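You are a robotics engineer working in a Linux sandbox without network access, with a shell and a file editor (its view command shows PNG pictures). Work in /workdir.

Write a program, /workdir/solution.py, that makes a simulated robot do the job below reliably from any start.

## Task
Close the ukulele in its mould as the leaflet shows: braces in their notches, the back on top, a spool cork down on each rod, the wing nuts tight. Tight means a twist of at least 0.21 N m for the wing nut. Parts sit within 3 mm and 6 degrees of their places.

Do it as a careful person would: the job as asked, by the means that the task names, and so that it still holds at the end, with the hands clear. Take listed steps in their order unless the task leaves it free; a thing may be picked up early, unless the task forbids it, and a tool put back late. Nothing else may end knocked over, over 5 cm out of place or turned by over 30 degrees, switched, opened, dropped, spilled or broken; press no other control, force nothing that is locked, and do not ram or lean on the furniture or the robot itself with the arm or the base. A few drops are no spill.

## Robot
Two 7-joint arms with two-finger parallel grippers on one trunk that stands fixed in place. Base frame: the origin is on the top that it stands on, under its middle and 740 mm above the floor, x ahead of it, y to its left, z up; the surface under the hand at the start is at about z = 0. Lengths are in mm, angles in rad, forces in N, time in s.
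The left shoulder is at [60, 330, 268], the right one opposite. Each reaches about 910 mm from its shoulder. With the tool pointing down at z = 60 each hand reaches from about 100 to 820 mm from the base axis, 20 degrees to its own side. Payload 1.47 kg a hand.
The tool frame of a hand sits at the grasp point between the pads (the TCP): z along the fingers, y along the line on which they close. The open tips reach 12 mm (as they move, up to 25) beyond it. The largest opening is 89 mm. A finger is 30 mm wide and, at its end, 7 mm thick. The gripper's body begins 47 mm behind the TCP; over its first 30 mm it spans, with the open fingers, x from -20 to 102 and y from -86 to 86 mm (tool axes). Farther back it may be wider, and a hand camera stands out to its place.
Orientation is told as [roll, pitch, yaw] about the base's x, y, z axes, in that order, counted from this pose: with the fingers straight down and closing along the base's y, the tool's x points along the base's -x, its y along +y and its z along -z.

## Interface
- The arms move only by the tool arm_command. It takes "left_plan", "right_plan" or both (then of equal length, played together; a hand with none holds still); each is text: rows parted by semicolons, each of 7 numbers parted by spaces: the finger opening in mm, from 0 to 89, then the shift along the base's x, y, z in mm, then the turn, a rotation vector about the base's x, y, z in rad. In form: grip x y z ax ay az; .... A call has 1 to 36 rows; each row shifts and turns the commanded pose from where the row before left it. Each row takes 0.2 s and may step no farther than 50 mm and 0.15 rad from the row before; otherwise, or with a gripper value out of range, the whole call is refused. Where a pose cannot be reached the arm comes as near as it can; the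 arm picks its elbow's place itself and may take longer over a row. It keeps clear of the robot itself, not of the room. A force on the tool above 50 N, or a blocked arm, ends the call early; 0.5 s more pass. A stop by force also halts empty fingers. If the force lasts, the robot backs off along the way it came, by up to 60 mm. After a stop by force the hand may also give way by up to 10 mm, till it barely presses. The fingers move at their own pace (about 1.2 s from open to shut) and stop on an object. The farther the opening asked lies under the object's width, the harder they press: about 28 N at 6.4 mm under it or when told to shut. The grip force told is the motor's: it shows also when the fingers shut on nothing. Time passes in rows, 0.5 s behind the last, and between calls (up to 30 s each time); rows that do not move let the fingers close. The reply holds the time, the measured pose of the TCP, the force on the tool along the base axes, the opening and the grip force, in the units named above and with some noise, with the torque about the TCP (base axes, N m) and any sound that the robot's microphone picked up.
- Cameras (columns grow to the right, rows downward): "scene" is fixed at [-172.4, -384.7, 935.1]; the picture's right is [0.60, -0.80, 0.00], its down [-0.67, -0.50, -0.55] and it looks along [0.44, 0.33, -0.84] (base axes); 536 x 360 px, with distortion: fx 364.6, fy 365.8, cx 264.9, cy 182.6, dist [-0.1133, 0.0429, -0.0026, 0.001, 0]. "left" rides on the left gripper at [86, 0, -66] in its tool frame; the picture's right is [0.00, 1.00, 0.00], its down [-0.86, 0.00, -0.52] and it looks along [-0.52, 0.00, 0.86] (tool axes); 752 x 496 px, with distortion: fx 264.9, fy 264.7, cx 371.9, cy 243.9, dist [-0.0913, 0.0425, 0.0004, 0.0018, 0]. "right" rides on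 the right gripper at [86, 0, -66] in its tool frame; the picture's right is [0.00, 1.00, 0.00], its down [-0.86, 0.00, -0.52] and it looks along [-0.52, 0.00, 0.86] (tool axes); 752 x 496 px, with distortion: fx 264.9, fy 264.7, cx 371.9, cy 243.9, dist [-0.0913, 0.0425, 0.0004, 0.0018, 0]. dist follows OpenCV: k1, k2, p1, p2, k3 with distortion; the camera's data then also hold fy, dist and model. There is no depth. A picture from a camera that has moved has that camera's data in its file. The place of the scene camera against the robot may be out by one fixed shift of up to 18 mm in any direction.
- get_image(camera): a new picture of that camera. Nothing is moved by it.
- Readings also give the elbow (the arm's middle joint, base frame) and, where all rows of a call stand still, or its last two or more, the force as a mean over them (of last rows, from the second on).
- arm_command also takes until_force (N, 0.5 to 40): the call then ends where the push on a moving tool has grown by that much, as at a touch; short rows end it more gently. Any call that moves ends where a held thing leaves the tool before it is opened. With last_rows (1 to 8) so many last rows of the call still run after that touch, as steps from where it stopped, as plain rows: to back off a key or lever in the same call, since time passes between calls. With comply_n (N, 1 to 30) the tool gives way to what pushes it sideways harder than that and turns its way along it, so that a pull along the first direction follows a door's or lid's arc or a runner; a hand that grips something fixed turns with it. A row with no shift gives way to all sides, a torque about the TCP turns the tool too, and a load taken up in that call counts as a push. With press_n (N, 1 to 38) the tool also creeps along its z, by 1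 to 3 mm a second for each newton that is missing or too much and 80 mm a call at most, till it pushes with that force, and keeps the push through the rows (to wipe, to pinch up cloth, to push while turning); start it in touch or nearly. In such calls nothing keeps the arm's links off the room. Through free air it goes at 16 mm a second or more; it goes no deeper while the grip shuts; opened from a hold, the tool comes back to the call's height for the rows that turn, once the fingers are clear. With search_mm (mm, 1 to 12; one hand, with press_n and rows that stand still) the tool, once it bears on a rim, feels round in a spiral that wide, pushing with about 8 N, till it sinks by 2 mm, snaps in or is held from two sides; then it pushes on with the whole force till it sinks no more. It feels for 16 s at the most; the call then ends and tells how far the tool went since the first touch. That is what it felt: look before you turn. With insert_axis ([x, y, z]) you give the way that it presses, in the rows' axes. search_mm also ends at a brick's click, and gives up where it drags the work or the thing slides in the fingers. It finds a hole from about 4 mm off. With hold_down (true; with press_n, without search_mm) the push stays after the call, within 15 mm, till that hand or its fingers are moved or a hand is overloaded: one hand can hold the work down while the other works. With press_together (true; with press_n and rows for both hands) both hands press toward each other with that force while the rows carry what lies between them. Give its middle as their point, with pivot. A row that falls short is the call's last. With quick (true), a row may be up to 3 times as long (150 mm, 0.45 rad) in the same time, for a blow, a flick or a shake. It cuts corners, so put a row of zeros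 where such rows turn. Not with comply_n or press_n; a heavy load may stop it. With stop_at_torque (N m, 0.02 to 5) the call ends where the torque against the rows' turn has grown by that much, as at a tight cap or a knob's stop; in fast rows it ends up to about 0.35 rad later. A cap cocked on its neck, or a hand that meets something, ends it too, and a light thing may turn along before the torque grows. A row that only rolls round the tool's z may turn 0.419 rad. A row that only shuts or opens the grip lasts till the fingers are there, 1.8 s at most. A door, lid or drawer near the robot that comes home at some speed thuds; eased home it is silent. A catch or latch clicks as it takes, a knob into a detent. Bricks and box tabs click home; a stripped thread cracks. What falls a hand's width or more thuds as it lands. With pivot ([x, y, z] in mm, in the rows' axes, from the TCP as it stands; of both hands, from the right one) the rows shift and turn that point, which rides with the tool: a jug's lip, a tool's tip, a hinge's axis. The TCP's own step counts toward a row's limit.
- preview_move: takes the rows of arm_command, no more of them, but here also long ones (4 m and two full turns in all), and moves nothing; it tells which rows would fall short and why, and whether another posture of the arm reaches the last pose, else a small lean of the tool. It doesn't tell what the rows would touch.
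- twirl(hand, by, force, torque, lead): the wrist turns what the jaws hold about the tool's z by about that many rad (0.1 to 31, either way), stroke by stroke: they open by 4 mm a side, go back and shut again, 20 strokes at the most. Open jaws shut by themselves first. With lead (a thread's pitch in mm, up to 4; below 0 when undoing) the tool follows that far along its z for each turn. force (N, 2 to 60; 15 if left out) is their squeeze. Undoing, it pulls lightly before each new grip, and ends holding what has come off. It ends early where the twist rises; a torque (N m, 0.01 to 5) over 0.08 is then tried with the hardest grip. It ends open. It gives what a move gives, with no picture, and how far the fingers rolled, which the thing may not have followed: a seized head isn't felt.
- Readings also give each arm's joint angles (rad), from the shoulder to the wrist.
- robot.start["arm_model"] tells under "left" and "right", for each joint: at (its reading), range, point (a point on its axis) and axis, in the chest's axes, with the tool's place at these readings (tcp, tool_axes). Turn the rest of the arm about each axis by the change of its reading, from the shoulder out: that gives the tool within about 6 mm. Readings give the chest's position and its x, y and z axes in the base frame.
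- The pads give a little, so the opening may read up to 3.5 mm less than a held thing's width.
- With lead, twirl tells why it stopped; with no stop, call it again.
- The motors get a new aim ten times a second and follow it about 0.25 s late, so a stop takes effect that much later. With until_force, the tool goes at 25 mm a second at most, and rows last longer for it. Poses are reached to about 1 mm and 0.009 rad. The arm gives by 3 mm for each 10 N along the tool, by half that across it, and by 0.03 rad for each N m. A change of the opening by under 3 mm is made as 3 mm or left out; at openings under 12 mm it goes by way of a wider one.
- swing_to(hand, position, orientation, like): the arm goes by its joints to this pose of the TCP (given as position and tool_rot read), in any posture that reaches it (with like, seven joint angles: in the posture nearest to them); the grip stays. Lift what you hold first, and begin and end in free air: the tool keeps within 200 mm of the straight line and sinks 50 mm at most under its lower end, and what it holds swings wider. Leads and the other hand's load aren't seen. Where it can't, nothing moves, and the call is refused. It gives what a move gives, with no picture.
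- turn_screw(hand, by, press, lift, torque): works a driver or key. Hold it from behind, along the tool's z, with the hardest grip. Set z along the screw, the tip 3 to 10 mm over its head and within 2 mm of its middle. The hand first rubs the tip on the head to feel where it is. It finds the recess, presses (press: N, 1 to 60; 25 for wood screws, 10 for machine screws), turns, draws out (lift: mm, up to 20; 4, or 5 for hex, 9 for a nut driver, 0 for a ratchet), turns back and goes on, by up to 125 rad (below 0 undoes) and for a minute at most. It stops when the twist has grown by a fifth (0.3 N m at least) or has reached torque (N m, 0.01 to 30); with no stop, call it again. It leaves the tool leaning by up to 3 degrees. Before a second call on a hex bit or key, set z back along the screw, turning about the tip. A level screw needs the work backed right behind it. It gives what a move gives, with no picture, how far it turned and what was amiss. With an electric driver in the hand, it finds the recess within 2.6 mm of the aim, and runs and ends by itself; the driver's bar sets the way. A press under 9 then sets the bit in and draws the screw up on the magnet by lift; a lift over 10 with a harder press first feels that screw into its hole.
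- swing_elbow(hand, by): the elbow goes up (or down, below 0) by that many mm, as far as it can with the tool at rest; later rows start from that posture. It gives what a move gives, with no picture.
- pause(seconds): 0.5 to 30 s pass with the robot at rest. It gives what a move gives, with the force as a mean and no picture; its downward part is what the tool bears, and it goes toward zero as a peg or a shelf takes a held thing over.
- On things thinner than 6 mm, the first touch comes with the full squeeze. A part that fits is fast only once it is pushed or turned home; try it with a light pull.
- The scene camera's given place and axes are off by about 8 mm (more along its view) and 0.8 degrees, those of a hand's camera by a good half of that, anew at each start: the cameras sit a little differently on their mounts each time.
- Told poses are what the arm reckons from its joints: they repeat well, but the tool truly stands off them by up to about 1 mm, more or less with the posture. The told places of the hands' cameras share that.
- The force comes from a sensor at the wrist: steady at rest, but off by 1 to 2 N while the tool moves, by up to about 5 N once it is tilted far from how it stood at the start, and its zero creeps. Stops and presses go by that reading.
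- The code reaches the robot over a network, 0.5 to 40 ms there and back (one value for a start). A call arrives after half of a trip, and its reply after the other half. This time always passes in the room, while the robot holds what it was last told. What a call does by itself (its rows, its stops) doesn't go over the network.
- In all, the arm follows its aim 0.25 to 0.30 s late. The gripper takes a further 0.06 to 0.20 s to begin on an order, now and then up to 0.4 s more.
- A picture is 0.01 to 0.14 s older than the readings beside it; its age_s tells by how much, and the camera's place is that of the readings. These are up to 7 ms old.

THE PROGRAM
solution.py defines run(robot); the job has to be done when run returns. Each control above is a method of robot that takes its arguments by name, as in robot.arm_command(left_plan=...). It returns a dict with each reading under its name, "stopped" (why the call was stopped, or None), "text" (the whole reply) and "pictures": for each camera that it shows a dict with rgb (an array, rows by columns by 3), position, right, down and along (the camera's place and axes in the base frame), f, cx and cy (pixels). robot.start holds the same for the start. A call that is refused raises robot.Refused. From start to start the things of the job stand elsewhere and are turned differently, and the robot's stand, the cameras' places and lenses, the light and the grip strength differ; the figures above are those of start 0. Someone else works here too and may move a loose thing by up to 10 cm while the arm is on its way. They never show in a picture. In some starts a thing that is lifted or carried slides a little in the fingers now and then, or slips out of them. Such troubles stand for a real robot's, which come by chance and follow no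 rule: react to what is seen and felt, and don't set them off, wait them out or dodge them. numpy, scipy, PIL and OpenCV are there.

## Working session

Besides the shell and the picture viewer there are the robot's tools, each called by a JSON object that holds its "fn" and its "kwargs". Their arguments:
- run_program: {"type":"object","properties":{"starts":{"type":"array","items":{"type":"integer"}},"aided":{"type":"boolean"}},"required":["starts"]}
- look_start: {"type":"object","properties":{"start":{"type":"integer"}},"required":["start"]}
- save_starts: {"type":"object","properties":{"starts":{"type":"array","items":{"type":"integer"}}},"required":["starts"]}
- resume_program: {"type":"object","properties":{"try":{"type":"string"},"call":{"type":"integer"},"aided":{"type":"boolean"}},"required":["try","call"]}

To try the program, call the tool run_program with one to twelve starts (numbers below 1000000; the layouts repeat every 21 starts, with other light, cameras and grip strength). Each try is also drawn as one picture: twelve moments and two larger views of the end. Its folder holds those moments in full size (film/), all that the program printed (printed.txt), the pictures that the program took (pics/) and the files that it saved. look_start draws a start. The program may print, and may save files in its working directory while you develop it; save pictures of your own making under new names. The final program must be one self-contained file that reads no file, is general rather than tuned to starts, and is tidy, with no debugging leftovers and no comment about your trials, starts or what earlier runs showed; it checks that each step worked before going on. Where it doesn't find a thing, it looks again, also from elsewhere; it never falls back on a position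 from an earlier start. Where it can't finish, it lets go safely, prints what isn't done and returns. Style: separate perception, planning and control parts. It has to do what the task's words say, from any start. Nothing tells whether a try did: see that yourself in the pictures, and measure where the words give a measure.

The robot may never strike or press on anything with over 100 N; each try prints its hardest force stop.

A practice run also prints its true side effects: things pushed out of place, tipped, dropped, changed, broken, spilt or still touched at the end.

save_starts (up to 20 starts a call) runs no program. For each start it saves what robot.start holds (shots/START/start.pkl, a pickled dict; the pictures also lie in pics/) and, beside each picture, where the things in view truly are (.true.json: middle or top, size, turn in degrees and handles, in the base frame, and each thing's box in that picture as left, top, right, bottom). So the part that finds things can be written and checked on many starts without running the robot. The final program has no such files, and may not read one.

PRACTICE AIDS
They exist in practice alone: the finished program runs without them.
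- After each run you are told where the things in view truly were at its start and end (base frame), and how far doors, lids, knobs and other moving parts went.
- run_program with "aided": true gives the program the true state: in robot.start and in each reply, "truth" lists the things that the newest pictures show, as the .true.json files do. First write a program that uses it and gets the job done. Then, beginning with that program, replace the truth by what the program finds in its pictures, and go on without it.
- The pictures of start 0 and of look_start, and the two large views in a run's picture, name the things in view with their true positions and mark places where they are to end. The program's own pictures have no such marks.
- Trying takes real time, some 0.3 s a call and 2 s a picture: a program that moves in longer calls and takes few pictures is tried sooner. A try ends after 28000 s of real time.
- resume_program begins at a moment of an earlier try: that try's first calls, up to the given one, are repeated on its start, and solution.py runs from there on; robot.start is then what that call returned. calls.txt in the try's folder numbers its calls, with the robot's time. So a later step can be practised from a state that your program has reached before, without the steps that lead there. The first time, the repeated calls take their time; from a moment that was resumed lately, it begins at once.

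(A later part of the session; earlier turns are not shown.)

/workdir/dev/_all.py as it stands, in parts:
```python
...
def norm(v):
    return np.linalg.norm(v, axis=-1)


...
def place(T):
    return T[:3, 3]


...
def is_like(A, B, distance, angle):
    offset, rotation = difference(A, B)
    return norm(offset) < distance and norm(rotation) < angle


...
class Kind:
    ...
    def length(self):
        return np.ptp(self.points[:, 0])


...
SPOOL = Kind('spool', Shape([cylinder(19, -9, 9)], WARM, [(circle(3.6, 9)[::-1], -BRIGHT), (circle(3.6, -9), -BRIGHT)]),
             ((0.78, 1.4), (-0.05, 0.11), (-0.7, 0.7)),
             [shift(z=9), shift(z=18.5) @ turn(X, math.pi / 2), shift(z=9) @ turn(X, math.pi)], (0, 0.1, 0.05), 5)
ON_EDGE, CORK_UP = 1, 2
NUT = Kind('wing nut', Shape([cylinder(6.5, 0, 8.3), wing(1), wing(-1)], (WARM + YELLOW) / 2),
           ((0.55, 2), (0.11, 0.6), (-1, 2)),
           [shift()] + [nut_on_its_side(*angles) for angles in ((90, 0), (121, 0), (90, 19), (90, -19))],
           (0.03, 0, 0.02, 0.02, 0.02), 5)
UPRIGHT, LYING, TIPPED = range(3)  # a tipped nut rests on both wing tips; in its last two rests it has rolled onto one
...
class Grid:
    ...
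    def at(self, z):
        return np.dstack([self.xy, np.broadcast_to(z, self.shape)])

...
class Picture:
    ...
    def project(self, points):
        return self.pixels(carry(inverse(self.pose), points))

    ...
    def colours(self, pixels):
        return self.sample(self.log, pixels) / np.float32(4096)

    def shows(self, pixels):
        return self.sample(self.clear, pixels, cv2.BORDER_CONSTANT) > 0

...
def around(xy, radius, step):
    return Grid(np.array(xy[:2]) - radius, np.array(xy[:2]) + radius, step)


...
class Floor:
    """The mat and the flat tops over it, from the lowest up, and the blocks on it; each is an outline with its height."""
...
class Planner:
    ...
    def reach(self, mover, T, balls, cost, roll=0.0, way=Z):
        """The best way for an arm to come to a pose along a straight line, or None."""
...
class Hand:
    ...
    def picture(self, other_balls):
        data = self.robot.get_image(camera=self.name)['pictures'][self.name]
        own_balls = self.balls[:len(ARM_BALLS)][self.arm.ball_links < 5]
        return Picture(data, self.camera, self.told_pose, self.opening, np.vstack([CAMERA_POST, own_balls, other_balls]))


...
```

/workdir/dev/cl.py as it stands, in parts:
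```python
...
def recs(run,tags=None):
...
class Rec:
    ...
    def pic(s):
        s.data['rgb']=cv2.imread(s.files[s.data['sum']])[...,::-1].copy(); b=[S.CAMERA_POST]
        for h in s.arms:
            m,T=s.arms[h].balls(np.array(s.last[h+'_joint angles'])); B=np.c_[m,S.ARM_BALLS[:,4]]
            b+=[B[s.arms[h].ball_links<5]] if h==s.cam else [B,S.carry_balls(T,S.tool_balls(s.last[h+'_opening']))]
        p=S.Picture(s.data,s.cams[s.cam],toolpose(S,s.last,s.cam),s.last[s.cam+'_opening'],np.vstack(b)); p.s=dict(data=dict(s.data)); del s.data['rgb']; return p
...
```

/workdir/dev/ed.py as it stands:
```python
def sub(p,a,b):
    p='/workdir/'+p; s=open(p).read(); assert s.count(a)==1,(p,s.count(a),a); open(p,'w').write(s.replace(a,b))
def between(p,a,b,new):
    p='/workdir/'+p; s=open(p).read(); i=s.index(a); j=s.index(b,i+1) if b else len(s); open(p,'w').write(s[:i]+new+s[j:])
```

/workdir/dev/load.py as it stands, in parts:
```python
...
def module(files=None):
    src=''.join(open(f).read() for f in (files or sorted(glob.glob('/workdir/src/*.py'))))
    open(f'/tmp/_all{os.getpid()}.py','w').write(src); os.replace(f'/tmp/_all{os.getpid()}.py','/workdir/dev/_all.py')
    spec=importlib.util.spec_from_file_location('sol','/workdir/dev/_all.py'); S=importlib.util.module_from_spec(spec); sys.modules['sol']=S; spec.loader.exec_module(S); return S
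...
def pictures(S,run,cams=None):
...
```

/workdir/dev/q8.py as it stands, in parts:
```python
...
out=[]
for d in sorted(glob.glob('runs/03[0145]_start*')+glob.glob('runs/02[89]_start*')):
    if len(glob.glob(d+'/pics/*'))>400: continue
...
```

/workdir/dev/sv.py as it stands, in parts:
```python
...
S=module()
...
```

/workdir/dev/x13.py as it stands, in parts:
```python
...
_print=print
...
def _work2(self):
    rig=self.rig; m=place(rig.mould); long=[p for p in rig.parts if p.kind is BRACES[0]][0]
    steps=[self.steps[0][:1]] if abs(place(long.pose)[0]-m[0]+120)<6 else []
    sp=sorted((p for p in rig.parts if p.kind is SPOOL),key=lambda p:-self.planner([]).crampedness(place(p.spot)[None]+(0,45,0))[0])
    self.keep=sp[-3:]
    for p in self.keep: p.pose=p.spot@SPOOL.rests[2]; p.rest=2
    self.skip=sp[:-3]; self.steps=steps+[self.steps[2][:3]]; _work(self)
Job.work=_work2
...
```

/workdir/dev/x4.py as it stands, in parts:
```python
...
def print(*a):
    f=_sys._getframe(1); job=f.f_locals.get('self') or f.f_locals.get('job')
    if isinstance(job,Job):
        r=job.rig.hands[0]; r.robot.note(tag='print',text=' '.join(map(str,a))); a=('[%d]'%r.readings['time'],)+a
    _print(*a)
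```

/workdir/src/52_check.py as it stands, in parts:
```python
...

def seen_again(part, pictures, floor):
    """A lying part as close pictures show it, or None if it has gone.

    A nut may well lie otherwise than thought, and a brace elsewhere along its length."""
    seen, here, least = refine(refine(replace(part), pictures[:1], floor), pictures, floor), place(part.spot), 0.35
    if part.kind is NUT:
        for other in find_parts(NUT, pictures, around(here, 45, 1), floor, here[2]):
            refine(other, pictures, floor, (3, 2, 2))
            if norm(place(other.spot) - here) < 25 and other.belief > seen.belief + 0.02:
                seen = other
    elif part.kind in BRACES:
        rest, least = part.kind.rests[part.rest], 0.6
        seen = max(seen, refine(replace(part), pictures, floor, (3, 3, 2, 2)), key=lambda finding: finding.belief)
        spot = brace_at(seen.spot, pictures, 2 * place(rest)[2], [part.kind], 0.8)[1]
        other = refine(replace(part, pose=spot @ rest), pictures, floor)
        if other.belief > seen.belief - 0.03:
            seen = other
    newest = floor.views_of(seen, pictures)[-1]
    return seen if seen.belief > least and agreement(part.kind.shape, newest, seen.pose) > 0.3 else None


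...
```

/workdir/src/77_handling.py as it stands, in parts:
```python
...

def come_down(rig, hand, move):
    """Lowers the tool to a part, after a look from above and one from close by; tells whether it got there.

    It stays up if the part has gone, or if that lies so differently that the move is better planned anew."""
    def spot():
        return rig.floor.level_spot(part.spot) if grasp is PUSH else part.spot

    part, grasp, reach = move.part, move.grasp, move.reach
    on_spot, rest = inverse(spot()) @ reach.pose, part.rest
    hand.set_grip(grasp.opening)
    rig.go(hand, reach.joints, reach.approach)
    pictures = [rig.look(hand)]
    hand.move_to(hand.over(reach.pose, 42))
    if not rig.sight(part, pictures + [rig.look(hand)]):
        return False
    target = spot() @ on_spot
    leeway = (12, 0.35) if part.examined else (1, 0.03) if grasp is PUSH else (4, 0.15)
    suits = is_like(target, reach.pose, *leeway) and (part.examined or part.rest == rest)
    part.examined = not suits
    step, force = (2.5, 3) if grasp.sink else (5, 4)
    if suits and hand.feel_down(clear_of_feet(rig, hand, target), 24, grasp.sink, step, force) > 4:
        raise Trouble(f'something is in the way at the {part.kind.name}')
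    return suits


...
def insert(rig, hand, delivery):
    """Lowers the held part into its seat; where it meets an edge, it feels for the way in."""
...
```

```bash
cd /workdir; export OMP_NUM_THREADS=1 OPENBLAS_NUM_THREADS=1; cp -r src bak/src_035; cat > /tmp/e1.py <<'EOF'
import sys; sys.path.insert(0,'/workdir/dev')
from ed import *
sub('src/52_check.py','''def seen_again(part, pictures, floor):
    """A lying part as close pictures show it, or None if it has gone.

    A nut may well lie otherwise than thought, and a brace elsewhere along its length."""
''','''def with_face_read(spool, picture):
    """A spool that lies flat, turned over if its upper face says so: wood shows a grain, and cork none."""
    grid = around((0, 0), 20, 0.5)
    pixels = picture.project(grid.at(9) + place(spool.pose))
    ring = abs(norm(grid.xy) - 11.75) < 4.75
    face = ring & picture.shows(pixels)
    if face.sum() < 0.6 * ring.sum():
        return spool
    light, plane = picture.colours(pixels)[..., 1], grid.at(1)
    pattern = face * (light - plane @ np.linalg.lstsq(plane[face], light[face], rcond=None)[0])
    pattern, weight = (cv2.GaussianBlur(image, (0, 0), 2)[face] for image in (pattern, 1.0 * face))
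    rest = UPRIGHT if np.std(pattern / weight) > 0.028 else CORK_UP
    return replace(spool, pose=spool.spot @ SPOOL.rests[rest], rest=rest)


def seen_again(part, pictures, floor):
    """A lying part as a picture from above and one from close by show it, or None if it has gone.

    A nut or a spool may well lie otherwise than thought, and a brace elsewhere along its length."""
''')
sub('src/52_check.py','''            seen = other
    newest =''','''            seen = other
    elif part.kind is SPOOL and part.rest != ON_EDGE and len(pictures) > 1:
        seen = with_face_read(seen, pictures[0])
    newest =''')
sub('src/77_handling.py','''    suits = is_like(target, reach.pose, *leeway) and (part.examined or part.rest == rest)
''','''    suits = is_like(target, reach.pose, *leeway) and (part.rest == rest or part.examined and part.kind is NUT)
''')
EOF
python3 /tmp/e1.py; cat dev/cl.py | head -40; cat dev/mk.sh
cat > dev/q10.py <<'EOF'
"""cork classifier through seen_again"""
import sys; sys.path.insert(0,'dev')
from cl import *
import collections
C=collections.Counter()
for d in sorted(glob.glob('runs/03[0145]_start*')+glob.glob('runs/02[89]_start*')):
    if len(glob.glob(d+'/pics/*'))>400: continue
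    R=[r for r in recs(d[5:],['come_down']) if r.part and r.part.kind.name=='spool' and r.part.rest!=1]
    for a,b in zip(R[::2],R[1::2]):
        P=[a.pic(),b.pic()]; part=S.replace(a.part,pose=a.part.spot@S.SPOOL.rests[0],rest=0)
        g=S.seen_again(part,P,S.Floor())
        if g is None: C['gone']+=1; continue
        tr=[t for t in (b.truth or []) if 'spool' in t['name'] and S.norm(np.subtract(t['centre'],S.place(g.pose)))<8]
        if not tr: C['notruth']+=1; continue
        C[(tr[0]['tilt']>150,g.rest)]+=1
        if (tr[0]['tilt']>150)!=(g.rest==2): print(d,a.t,tr[0]['tilt'],g.rest)
print(C)
EOF
sh dev/mk.sh dev/x4.py; time python3 dev/q10.py
```

```text
"""close-up records of a run: recs(run) -> list of dicts with picture, note, truth"""
import sys; sys.path.insert(0,'dev')
from sv import *
def part_of(t): return t and S.Part(KINDS[t[0]],t[1],t[2],t[3])
def recs(run,tags=None):
    d='/workdir/runs/'+run; L=pickle.load(open(d+'/log.pkl','rb'))
    cache=d+'/sums.pkl'
    if os.path.exists(cache): files=pickle.load(open(cache,'rb'))
    else:
        files={int(cv2.imread(f).sum()):f for f in glob.glob(d+'/pics/*.png')}; pickle.dump(files,open(cache,'wb'))
    snaps=[l[1]['snap'] for l in L if l[0]=='note' and l[1].get('tag')=='snap']; st=snaps[0]['start']
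    cams={h:camera_of(S,v) for h,v in snaps[0]['hands'].items()}
    arms={h:S.Arm(st['arm_model'][h],S.pose((0,0,268)),h=='left') for h in cams}
    last={}; note=None; snap=None; move=None; out=[]
    for i,(name,kw,r,t) in enumerate(L):
        if name=='note':
            if kw['tag']=='snap': snap=kw['snap']
            elif kw['tag']=='move': move=kw
            elif kw['tag']!='print': note=kw
            continue
        last.update({k:v for k,v in r.items() if k not in('pictures','truth')})
        if name=='get_image' and note and (tags is None or note['tag'] in tags):
            out.append(Rec(i=i,L=L,cam=kw['camera'],data=r['pictures'][kw['camera']],note=note,last=dict(last),truth=r.get('truth'),snap=snap,move=move,files=files,cams=cams,arms=arms,run=run))
    return out
def recal(run,R):
    """gives the records a calibration by the present code"""
    f=f'/workdir/runs/{run}/cal.pkl'
    if not os.path.exists(f):
        V=[r for r in recs(run,['view']) if r.snap is None]; out={}
        for h in('left','right'):
            c=V[0].cams[h]; c.mount=S.CAMERA_IN_TOOL.copy(); c.frame=np.eye(4); m=S.calibrate(c,[r.pic() for r in V if r.cam==h],R[-1].snap['mould']); out[h]=c.mount,m
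        pickle.dump(out,open(f,'wb'))
    out=pickle.load(open(f,'rb'))
    for r in R: r.cams[r.cam].mount=out[r.cam][0]; r.cams[r.cam].frame=S.shift(z=-out[r.cam][1][2,3]); r.mould=r.cams[r.cam].frame@out[r.cam][1]; r.pose=r.cams[r.cam].frame@toolpose(S,r.last,r.cam)
    print(run,{h:(S.place(m).round(2).tolist(),round(S.heading(m),4)) for h,(c,m) in out.items()}); return R
class Rec:
    def __init__(s,**k): s.__dict__.update(k); s.held=part_of(s.note['held']); s.part=part_of(s.note['part']); s.pose=s.note['pose']; s.goal=s.note['goal']; s.tag=s.note['tag']; s.t=s.last['time']
    def pic(s):
        s.data['rgb']=cv2.imread(s.files[s.data['sum']])[...,::-1].copy(); b=[S.CAMERA_POST]
        for h in s.arms:
#!/bin/sh
# usage: mk.sh [extra.py]
cat src/*.py $1 dev/am2.py dev/rec.py > solution.py; python3 -m py_compile solution.py
Counter({(False, 0): 228, (True, 2): 24, 'gone': 4})
real	0m23.934s
user	0m23.840s
sys	0m0.690s
```

```bash
cd /workdir; export OMP_NUM_THREADS=1 OPENBLAS_NUM_THREADS=1; cat dev/q4.py; (time python3 dev/q4.py 0 > /tmp/q4_0.txt 2>&1 &  python3 dev/q4.py 1 > /tmp/q4_1.txt 2>&1; wait); tail -n 30 /tmp/q4_0.txt /tmp/q4_1.txt | cut -c1-200
```

```text
"""initial brace detection with and without the blocks"""
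import sys; sys.path.insert(0,'dev')
from cl import *
import re
def floor_of(snap):
    class R: pass
    r=R(); r.parts=[p for p in map(part_of,snap['parts']) if p.kind is S.BRACE_REST]; r.mould=snap['mould']; return S.Rig.floor.fget(r)
runs={}
for d in sorted(glob.glob('runs/0[23]*_start*')):
    if os.path.exists(d+'/log.pkl') and int(d[5:8]) in (19,28,29,30,31,34) and 150<len(glob.glob(d+'/pics/*'))<400: runs[int(d.split('start')[1])%21]=d[5:]
for lay in sorted(runs)[int(sys.argv[1])::2]:
    R=recs(runs[lay],None); snap=[r for r in R if r.snap][0].snap; V=[r for r in R if not r.snap]; P=[r.pic() for r in V]
    T={}
    for r in V:
        for t in (r.truth['things'] if isinstance(r.truth,dict) else r.truth or []):
            if t['name'].endswith('brace'): T[t['name']]=t
    fl=floor_of(snap); y=snap['mould'][1,3]; g=S.Grid((-60,y-520),(760,y+480),2); s=''
    for blocks in ((),fl.blocks):
        fl.blocks=blocks; s+=' |'
        for p in S.find_parts(S.BRACES[0],P,g,fl,0):
            t=T[p.kind.name]; s+=' %s%d b%.2f e%.0f'%(p.kind.name[0],p.rest,p.belief,S.norm(S.place(p.pose)[:2]-t['centre'][:2]))+('!' if (t['tilt']>45)!=p.rest else '')
    print(lay,s,flush=True)
==> /tmp/q4_0.txt <==
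0  | s0 b0.97 e1 m0 b0.95 e1 l0 b0.89 e1 | s0 b0.97 e1 m0 b0.95 e1 l0 b0.89 e1
2  | l0 b0.96 e2 s0 b0.87 e1 m0 b0.83 e1 | l0 b0.96 e2 s0 b0.87 e1 m0 b0.83 e1
4  | m0 b0.92 e0 s0 b0.91 e1 l0 b0.73 e0 | m0 b0.92 e0 s0 b0.91 e1 l0 b0.73 e0
6  | s0 b0.97 e0 m0 b0.96 e0 l0 b0.85 e0 | s0 b0.97 e0 m0 b0.96 e0 l0 b0.85 e0
8  | s0 b0.97 e0 l0 b0.92 e1 m0 b0.88 e1 | s0 b0.97 e0 l0 b0.92 e1 m0 b0.88 e1
10  | s0 b0.95 e0 m0 b0.94 e0 l0 b0.93 e1 | s0 b0.95 e0 m0 b0.94 e0 l0 b0.93 e1
12  | m0 b0.96 e1 l0 b0.96 e0 s0 b0.94 e1 l0 b0.51 e383 | m0 b0.96 e1 l0 b0.96 e0 s0 b0.94 e1 l0 b0.51 e383
14  | m0 b0.93 e1 s1 b0.92 e1 l0 b0.90 e0 | m0 b0.93 e1 s1 b0.92 e1 l0 b0.90 e0
16  | m0 b0.97 e1 l0 b0.95 e1 s0 b0.81 e1 | m0 b0.97 e1 l0 b0.95 e1 s0 b0.81 e1
18  | m0 b0.97 e1 l0 b0.90 e1 s0 b0.89 e1 | m0 b0.97 e1 l0 b0.91 e1 s0 b0.89 e1
20  | l0 b0.97 e1 s0 b0.94 e1 m0 b0.87 e2 | l0 b0.97 e1 s0 b0.94 e1 m0 b0.87 e2

==> /tmp/q4_1.txt <==
1  | s0 b0.97 e1 m0 b0.96 e1 l0 b0.83 e0 | s0 b0.97 e1 m0 b0.96 e1 l0 b0.78 e0
3  | m0 b0.95 e1 l0 b0.95 e1 s0 b0.84 e1 l0 b0.52 e395 | m0 b0.95 e1 l0 b0.95 e1 s0 b0.84 e1 l0 b0.52 e395
5  | m0 b0.94 e1 l0 b0.91 e1 s0 b0.86 e1 l0 b0.52 e694 | m0 b0.94 e1 l0 b0.91 e1 s0 b0.86 e1 l0 b0.52 e694
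7  | l0 b0.94 e1 s0 b0.94 e1 m0 b0.89 e1 | l0 b0.94 e1 s0 b0.94 e1 m0 b0.89 e1
9  | l0 b0.95 e2 s0 b0.92 e1 m0 b0.91 e0 | l0 b0.95 e2 s0 b0.92 e1 m0 b0.91 e0
11  | m0 b0.92 e1 s0 b0.91 e1 l0 b0.77 e1 | m0 b0.92 e1 s0 b0.91 e1 l0 b0.77 e1
13  | m0 b0.94 e1 s0 b0.91 e2 l0 b0.84 e1 | m0 b0.94 e1 s0 b0.91 e2 l0 b0.84 e1
15  | s0 b0.95 e1 m0 b0.92 e1 l0 b0.88 e1 | s0 b0.95 e1 m0 b0.92 e1 l0 b0.88 e1
17  | m0 b0.95 e0 l0 b0.95 e1 s0 b0.94 e1 l0 b0.54 e486 | m0 b0.95 e0 l0 b0.95 e1 s0 b0.94 e1 l0 b0.54 e486
19  | l0 b0.97 e1 s0 b0.96 e1 m1 b0.92 e1 | l0 b0.97 e1 s0 b0.96 e1 m1 b0.92 e1
real	1m31.722s
user	1m29.721s
sys	0m0.952s
```

```bash
cd /workdir; export OMP_NUM_THREADS=1 OPENBLAS_NUM_THREADS=1; python3 - <<'EOF'
s=open('dev/x13.py').read()
s=s.replace("for p in self.keep: p.pose=p.spot@SPOOL.rests[2]; p.rest=2","for p in self.keep[:2]: p.pose=p.spot@SPOOL.rests[2]; p.rest=2\n    self.keep[0].forced=True")
s=s.replace("self.keep=sp[-3:]","self.keep=sp[-2:]").replace("sp[:-3]","sp[:-2]").replace("self.steps[2][:3]","self.steps[2][:2]")
s+='''
_sa=seen_again
_wf=with_face_read
def seen_again(part,pictures,floor):
    global with_face_read
    with_face_read=(lambda s,p:s) if getattr(part,'forced',0) else _wf
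    seen=_sa(part,pictures,floor)
    if part.kind is SPOOL: _print('spool',place(part.pose).round(),part.rest,'->',seen and seen.rest)
    return seen
'''
open('dev/x14.py','w').write(s)
EOF
sh dev/mk.sh dev/x14.py
```

```text
(no output)
```

{"fn": "run_program", "kwargs": {"starts": [169,190,171,186], "aided": true}}

```text
start 169: the program ran to its end; ended at 429 s after 233 calls; force stops 0; side effects: none; picture: runs/036_start169/film.png
truly, at the start (base frame, mm): middle brace middle [110.0, 109.0, 7.0], turned 23.0 degrees; short brace middle [163.0, 69.0, 7.0], turned 1.0 degrees; long brace middle [240.0, 24.0, 9.0], turned 179.0 degrees; ukulele back middle [405.0, 278.0, 13.0], turned 171.0 degrees; clamp spool middle [49.0, -186.0, 9.0], turned 135.0 degrees; clamp spool middle [206.0, -261.0, 9.0], turned -95.0 degrees; clamp spool middle [541.0, -328.0, 9.0], turned -19.0 degrees; clamp spool middle [127.0, -244.0, 9.0], turned -2.0 degrees; clamp spool middle [365.0, -160.0, 9.0], turned 11.0 degrees; wing nut middle [298.0, -254.0, 7.0], turned -57.0 degrees; wing nut middle [443.0, -133.0, 7.0], turned 117.0 degrees; wing nut middle [403.0, -229.0, 7.0], turned -162.0 degrees; wing nut middle [285.0, -138.0, 7.0], turned 132.0 degrees; wing nut middle [458.0, -208.0, 7.0], turned -123.0 degrees; rectifier valve middle [418.0, -339.0, 57.0], turned -90.0 degrees; power valve middle [333.0, -339.0, 49.0], turned -90.0 degrees
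truly, at the end (base frame, mm): middle brace middle [110.0, 109.0, 7.0], turned 23.0 degrees; short brace middle [163.0, 69.0, 7.0], turned 1.0 degrees; long brace middle [358.0, -20.0, 63.0], turned 90.0 degrees; ukulele back middle [405.0, 278.0, 13.0], turned 171.0 degrees; clamp spool middle [49.0, -186.0, 9.0], turned 135.0 degrees; clamp spool middle [206.0, -261.0, 9.0], turned -95.0 degrees; clamp spool middle [430.0, 118.0, 82.0], turned -103.0 degrees; clamp spool middle [127.0, -244.0, 9.0], turned -2.0 degrees; clamp spool middle [285.0, 119.0, 82.0], turned 18.0 degrees; wing nut middle [298.0, -254.0, 7.0], turned -57.0 degrees; wing nut middle [443.0, -133.0, 7.0], turned 117.0 degrees; wing nut middle [403.0, -229.0, 7.0], turned -162.0 degrees; wing nut middle [285.0, -138.0, 7.0], turned 132.0 degrees; wing nut middle [458.0, -208.0, 7.0], turned -123.0 degrees; rectifier valve middle [418.0, -339.0, 57.0], turned -90.0 degrees; small valve middle [418.0, -393.0, 43.0], turned -90.0 degrees
spool [ 365. -160.    9.] 2 -> 2
spool [138. -40.  18.] 1 -> 1
spool [132. -42.  18.] 1 -> 1
spool [ 338. -200.    9.] 0 -> 2
spool [ 333. -197.    9.] 2 -> 2
spool [138. -40.  18.] 1 -> 1
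spool [ 338. -200.    9.] 0 -> 0
[391] Trying again: no other spool is to be seen
spool [ 541. -328.    9.] 0 -> 0
[429] The ukulele is closed and clamped.
real s 535 cpu 62

start 190: the program ran to its end; ended at 436 s after 222 calls; force stops 0; side effects: none; picture: runs/036_start190/film.png
truly, at the start (base frame, mm): middle brace middle [111.0, 109.0, 7.0], turned 23.0 degrees; short brace middle [163.0, 69.0, 7.0], turned 1.0 degrees; long brace middle [240.0, 24.0, 9.0], turned 179.0 degrees; ukulele back middle [405.0, 277.0, 13.0], turned 171.0 degrees; clamp spool middle [49.0, -186.0, 9.0], turned 135.0 degrees; clamp spool middle [206.0, -261.0, 9.0], turned -95.0 degrees; clamp spool middle [540.0, -328.0, 9.0], turned -19.0 degrees; clamp spool middle [126.0, -244.0, 9.0], turned -2.0 degrees; clamp spool middle [365.0, -160.0, 9.0], turned 11.0 degrees; wing nut middle [298.0, -254.0, 7.0], turned -57.0 degrees; wing nut middle [443.0, -133.0, 7.0], turned 117.0 degrees; wing nut middle [403.0, -229.0, 7.0], turned -162.0 degrees; wing nut middle [285.0, -138.0, 7.0], turned 132.0 degrees; wing nut middle [458.0, -208.0, 7.0], turned -123.0 degrees; power valve middle [333.0, -339.0, 49.0], turned -90.0 degrees; rectifier valve middle [418.0, -339.0, 57.0], turned -90.0 degrees
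truly, at the end (base frame, mm): middle brace middle [111.0, 109.0, 7.0], turned 23.0 degrees; short brace middle [163.0, 69.0, 7.0], turned 1.0 degrees; long brace middle [239.0, 62.0, 4.0], turned 0.0 degrees; ukulele back middle [405.0, 277.0, 13.0], turned 171.0 degrees; clamp spool middle [49.0, -186.0, 9.0], turned 135.0 degrees; clamp spool middle [206.0, -261.0, 9.0], turned -95.0 degrees; clamp spool middle [540.0, -328.0, 9.0], turned -19.0 degrees; clamp spool middle [126.0, -244.0, 9.0], turned -2.0 degrees; clamp spool middle [365.0, -160.0, 9.0], turned 11.0 degrees; wing nut middle [298.0, -254.0, 7.0], turned -57.0 degrees; wing nut middle [443.0, -133.0, 7.0], turned 117.0 degrees; wing nut middle [403.0, -229.0, 7.0], turned -162.0 degrees; wing nut middle [285.0, -138.0, 7.0], turned 132.0 degrees; wing nut middle [458.0, -208.0, 7.0], turned -123.0 degrees; rectifier valve middle [418.0, -339.0, 57.0], turned -90.0 degrees; small valve middle [418.0, -393.0, 43.0], turned -90.0 degrees
[278] Trying again: no other long brace is to be seen
[358] Trying again: no other long brace is to be seen
[430] Trying again: no other long brace is to be seen
[435] Giving up: no long brace gets into its place
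[435] Not in place: long brace, spool, spool
real s 525 cpu 71

start 171: the program ran to its end; ended at 427 s after 230 calls; force stops 0; side effects: none; picture: runs/036_start171/film.png
truly, at the start (base frame, mm): middle brace middle [109.0, 124.0, 7.0], turned 125.0 degrees; short brace middle [151.0, 206.0, 9.0], turned -104.0 degrees; long brace middle [115.0, -115.0, 9.0], turned 99.0 degrees; ukulele back middle [360.0, 320.0, 13.0], turned 176.0 degrees; clamp spool middle [528.0, -336.0, 9.0], turned -87.0 degrees; clamp spool middle [288.0, -193.0, 9.0], turned -7.0 degrees; clamp spool middle [424.0, -142.0, 9.0], turned -178.0 degrees; clamp spool middle [187.0, -260.0, 9.0], turned -52.0 degrees; clamp spool middle [605.0, -262.0, 9.0], turned -107.0 degrees; wing nut middle [476.0, -162.0, 7.0], turned -110.0 degrees; wing nut middle [271.0, -128.0, 7.0], turned 158.0 degrees; wing nut middle [347.0, -229.0, 7.0], turned -103.0 degrees; wing nut middle [507.0, -210.0, 7.0], turned -166.0 degrees; wing nut middle [459.0, -271.0, 7.0], turned -69.0 degrees; ukulele leaflet middle [617.0, 40.0, 133.0], turned -90.0 degrees; rectifier valve middle [418.0, -339.0, 57.0], turned -90.0 degrees
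truly, at the end (base frame, mm): middle brace middle [109.0, 124.0, 7.0], turned 125.0 degrees; short brace middle [151.0, 206.0, 9.0], turned -104.0 degrees; long brace middle [113.0, -127.0, 9.0], turned 103.0 degrees; ukulele back middle [360.0, 320.0, 13.0], turned 176.0 degrees; clamp spool middle [286.0, 118.0, 82.0], turned -102.0 degrees; clamp spool middle [288.0, -193.0, 9.0], turned -7.0 degrees; clamp spool middle [424.0, -142.0, 9.0], turned -178.0 degrees; clamp spool middle [187.0, -260.0, 9.0], turned -52.0 degrees; clamp spool middle [98.0, -99.0, 9.0], turned -119.0 degrees; wing nut middle [476.0, -162.0, 7.0], turned -110.0 degrees; wing nut middle [271.0, -128.0, 7.0], turned 158.0 degrees; wing nut middle [347.0, -229.0, 7.0], turned -103.0 degrees; wing nut middle [507.0, -210.0, 7.0], turned -166.0 degrees; wing nut middle [459.0, -271.0, 7.0], turned -69.0 degrees; power valve middle [333.0, -339.0, 49.0], turned -90.0 degrees; rectifier valve middle [418.0, -339.0, 57.0], turned -90.0 degrees
spool [ 529. -337.    9.] 2 -> 0
spool [ 528. -337.    9.] 0 -> 0
spool [ 605. -262.    9.] 2 -> 2
spool [ 538. -270.   18.] 1 -> 1
spool [128. -30.   9.] 0 -> 2
spool [125. -35.   9.] 2 -> 2
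spool [ 528. -270.   18.] 1 -> 1
spool [ 524. -275.   18.] 1 -> 1
spool [128. -30.   9.] 0 -> 0
[304] Trying again: the left hand was stopped: stopped in row 4 (left hand): the held thing left the tool; the commanded pose is now the measured one
spool [  97. -100.    9.] 0 -> 2
spool [ 97. -99.   8.] 2 -> 2
[341] Trying again: something is in the way at the spool
spool [  97. -100.    9.] 2 -> 2
[354] Trying again: something is in the way at the spool
spool [ 97. -99.   8.] 2 -> 2
[367] Trying again: something is in the way at the spool
spool [  96. -100.    9.] 2 -> 2
[380] Trying again: something is in the way at the spool
spool [ 97. -99.   9.] 2 -> 2
[391] Trying again: something is in the way at the spool
spool [ 97. -99.   9.] 2 -> 2
[406] Trying again: something is in the way at the spool
spool [  96. -100.    8.] 2 -> 2
[421] Trying again: something is in the way at the spool
[426] Giving up: no spool gets into its place
[426] Not in place: spool
real s 538 cpu 77

start 186: the program ran to its end; ended at 368 s after 210 calls; force stops 0; side effects: none; picture: runs/036_start186/film.png
truly, at the start (base frame, mm): middle brace middle [132.0, 164.0, 7.0], turned 31.0 degrees; short brace middle [173.0, -84.0, 10.0], turned -89.0 degrees; long brace middle [237.0, 60.0, 7.0], turned -4.0 degrees; ukulele back middle [369.0, 335.0, 13.0], turned 172.0 degrees; clamp spool middle [213.0, -217.0, 9.0], turned -48.0 degrees; clamp spool middle [78.0, -90.0, 9.0], turned -27.0 degrees; clamp spool middle [352.0, -189.0, 9.0], turned 48.0 degrees; clamp spool middle [109.0, -193.0, 9.0], turned -40.0 degrees; clamp spool middle [517.0, -241.0, 9.0], turned -71.0 degrees; wing nut middle [480.0, -83.0, 7.0], turned 102.0 degrees; wing nut middle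 [106.0, 83.0, 7.0], turned 26.0 degrees; wing nut middle [565.0, -310.0, 7.0], turned -127.0 degrees; wing nut middle [267.0, -151.0, 7.0], turned -76.0 degrees; wing nut middle [485.0, -157.0, 7.0], turned -140.0 degrees; ukulele leaflet middle [617.0, 40.0, 133.0], turned -90.0 degrees; rectifier valve middle [418.0, -339.0, 57.0], turned -90.0 degrees
truly, at the end (base frame, mm): middle brace middle [132.0, 164.0, 7.0], turned 31.0 degrees; short brace middle [173.0, -84.0, 10.0], turned -89.0 degrees; long brace middle [358.0, -20.0, 63.0], turned -90.0 degrees; ukulele back middle [369.0, 335.0, 13.0], turned 172.0 degrees; clamp spool middle [213.0, -217.0, 9.0], turned -48.0 degrees; clamp spool middle [78.0, -90.0, 9.0], turned -27.0 degrees; clamp spool middle [286.0, 118.0, 82.0], turned 124.0 degrees; clamp spool middle [109.0, -193.0, 9.0], turned -40.0 degrees; clamp spool middle [430.0, 118.0, 82.0], turned -138.0 degrees; wing nut middle [480.0, -83.0, 7.0], turned 102.0 degrees; wing nut middle [106.0, 83.0, 7.0], turned 26.0 degrees; wing nut middle [565.0, -310.0, 7.0], turned -127.0 degrees; wing nut middle [267.0, -151.0, 7.0], turned -76.0 degrees; wing nut middle [485.0, -157.0, 7.0], turned -140.0 degrees; rectifier valve middle [418.0, -339.0, 57.0], turned -90.0 degrees; small valve middle [418.0, -393.0, 43.0], turned -90.0 degrees
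spool [ 353. -188.    9.] 2 -> 0
spool [ 352. -188.    9.] 0 -> 0
spool [ 518. -240.    9.] 2 -> 2
spool [ 409. -220.   18.] 1 -> 1
spool [ 406. -224.   18.] 1 -> 1
spool [129.  10.   9.] 0 -> 2
spool [128.  10.   9.] 2 -> 2
spool [ 509. -250.   18.] 1 -> 1
spool [ 512. -245.   18.] 1 -> 1
spool [ 329. -220.    9.] 0 -> 0
[368] The ukulele is closed and clamped.
real s 482 cpu 54
```

```bash
cd /workdir; export OMP_NUM_THREADS=1 OPENBLAS_NUM_THREADS=1; python3 dev/lg.py 036_start190 2>&1 | cut -c1-170 | head -70; cat dev/see.py; cat dev/p5.py
```

```text
117 snap0 long brace0 [240  23] r c14.7 push
171 snap1 long brace0 [241 217] r c1.7 seat
279   !! Trying again: no other long brace is to be seen
359   !! Trying again: no other long brace is to be seen
430   !! Trying again: no other long brace is to be seen
436   !! Giving up: no long brace gets into its place
436   !! Not in place: long brace, spool, spool
"""see.py RUN t0 t1 [tag] [scale]: sheet of the pictures between two times, with the part's outline"""
import sys; sys.path.insert(0,'dev')
from cl import *
run=glob.glob(f'runs/{sys.argv[1]}*')[-1][5:]; t0,t1=map(float,sys.argv[2:4]); tag=sys.argv[4].split(',') if len(sys.argv)>4 and sys.argv[4]!='-' else None; sc=int(sys.argv[5]) if len(sys.argv)>5 else 1; ims=[]
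for r in [r for r in recs(run,tag) if t0<=r.t<=t1][:12]:
    p=r.pic(); it=[(r.part.kind.shape,r.part.pose)] if r.part and not r.held else [(r.held.kind.shape,r.pose@r.held.pose)] if r.held else []
    im=overlay(S,p,it,sc)[:440*sc]
    if sc>1 and it:
        u,v=(p.project(S.place(it[0][1])[None])[0]*sc).astype(int); im=cv2.copyMakeBorder(im,220,220,260,260,0)[max(v,0):max(v,0)+440,max(u,0):max(u,0)+520]
    im=im.copy(); cv2.putText(im,'%.0f %s %s'%(r.t,r.cam,r.tag),(5,20),0,.6,(0,255,255),2); ims.append(im)
sheet(ims,min(len(ims),2 if sc==1 else 3),'v/see.png')
"""plan from a snapshot: p5.py RUN K"""
import sys; sys.path.insert(0,'dev')
from p1 import *
import zlib
L=pickle.load(open(f'runs/{sys.argv[1]}/log.pkl','rb')); s=[l[1]['snap'] for l in L if l[0]=='note' and l[1].get('tag')=='snap'][int(sys.argv[2])]
rob=F(0); rob.start=s['start']; job=S.Job(rob); rig=job.rig; rig.hands[0].readings.update(s['readings']); rig.mould=s['mould']
c,m=pickle.loads(zlib.decompress(s['maps'])); rig.bench.carved,rig.bench.mat_views=c,m.astype(np.uint8)
rig.parts=[S.Part(KINDS[k],T,r,b) for k,T,r,b in s['parts']]
for p in rig.parts:
    if p.kind is S.BRACE_REST: p.pose=S.Floor().level_spot(p.pose)
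    if p.kind in S.BRACES: p.pose=p.pose@S.turn(S.X,-np.arcsin(p.spot[2,1]))
for step,ii in zip(job.steps,s['seats']):
    for seat,(i,seat.done) in zip(step,ii): seat.part=None if i is None else rig.parts[i]
rig.update_space(); seats=[[x for x in st if not x.done] for st in job.steps if not all(x.done for x in st)][0]
parts=job.loose_parts(seats); print([(p.kind.name,S.place(p.pose).round(1),p.rest,round(np.degrees(S.heading(p.spot)),1)) for p in parts+[p for p in rig.parts if p.kind is S.BRACE_REST]])
t=time.time(); PL=job.planner(seats); m=PL.best_move(parts); print(m and describe(m),round(time.time()-t))
```

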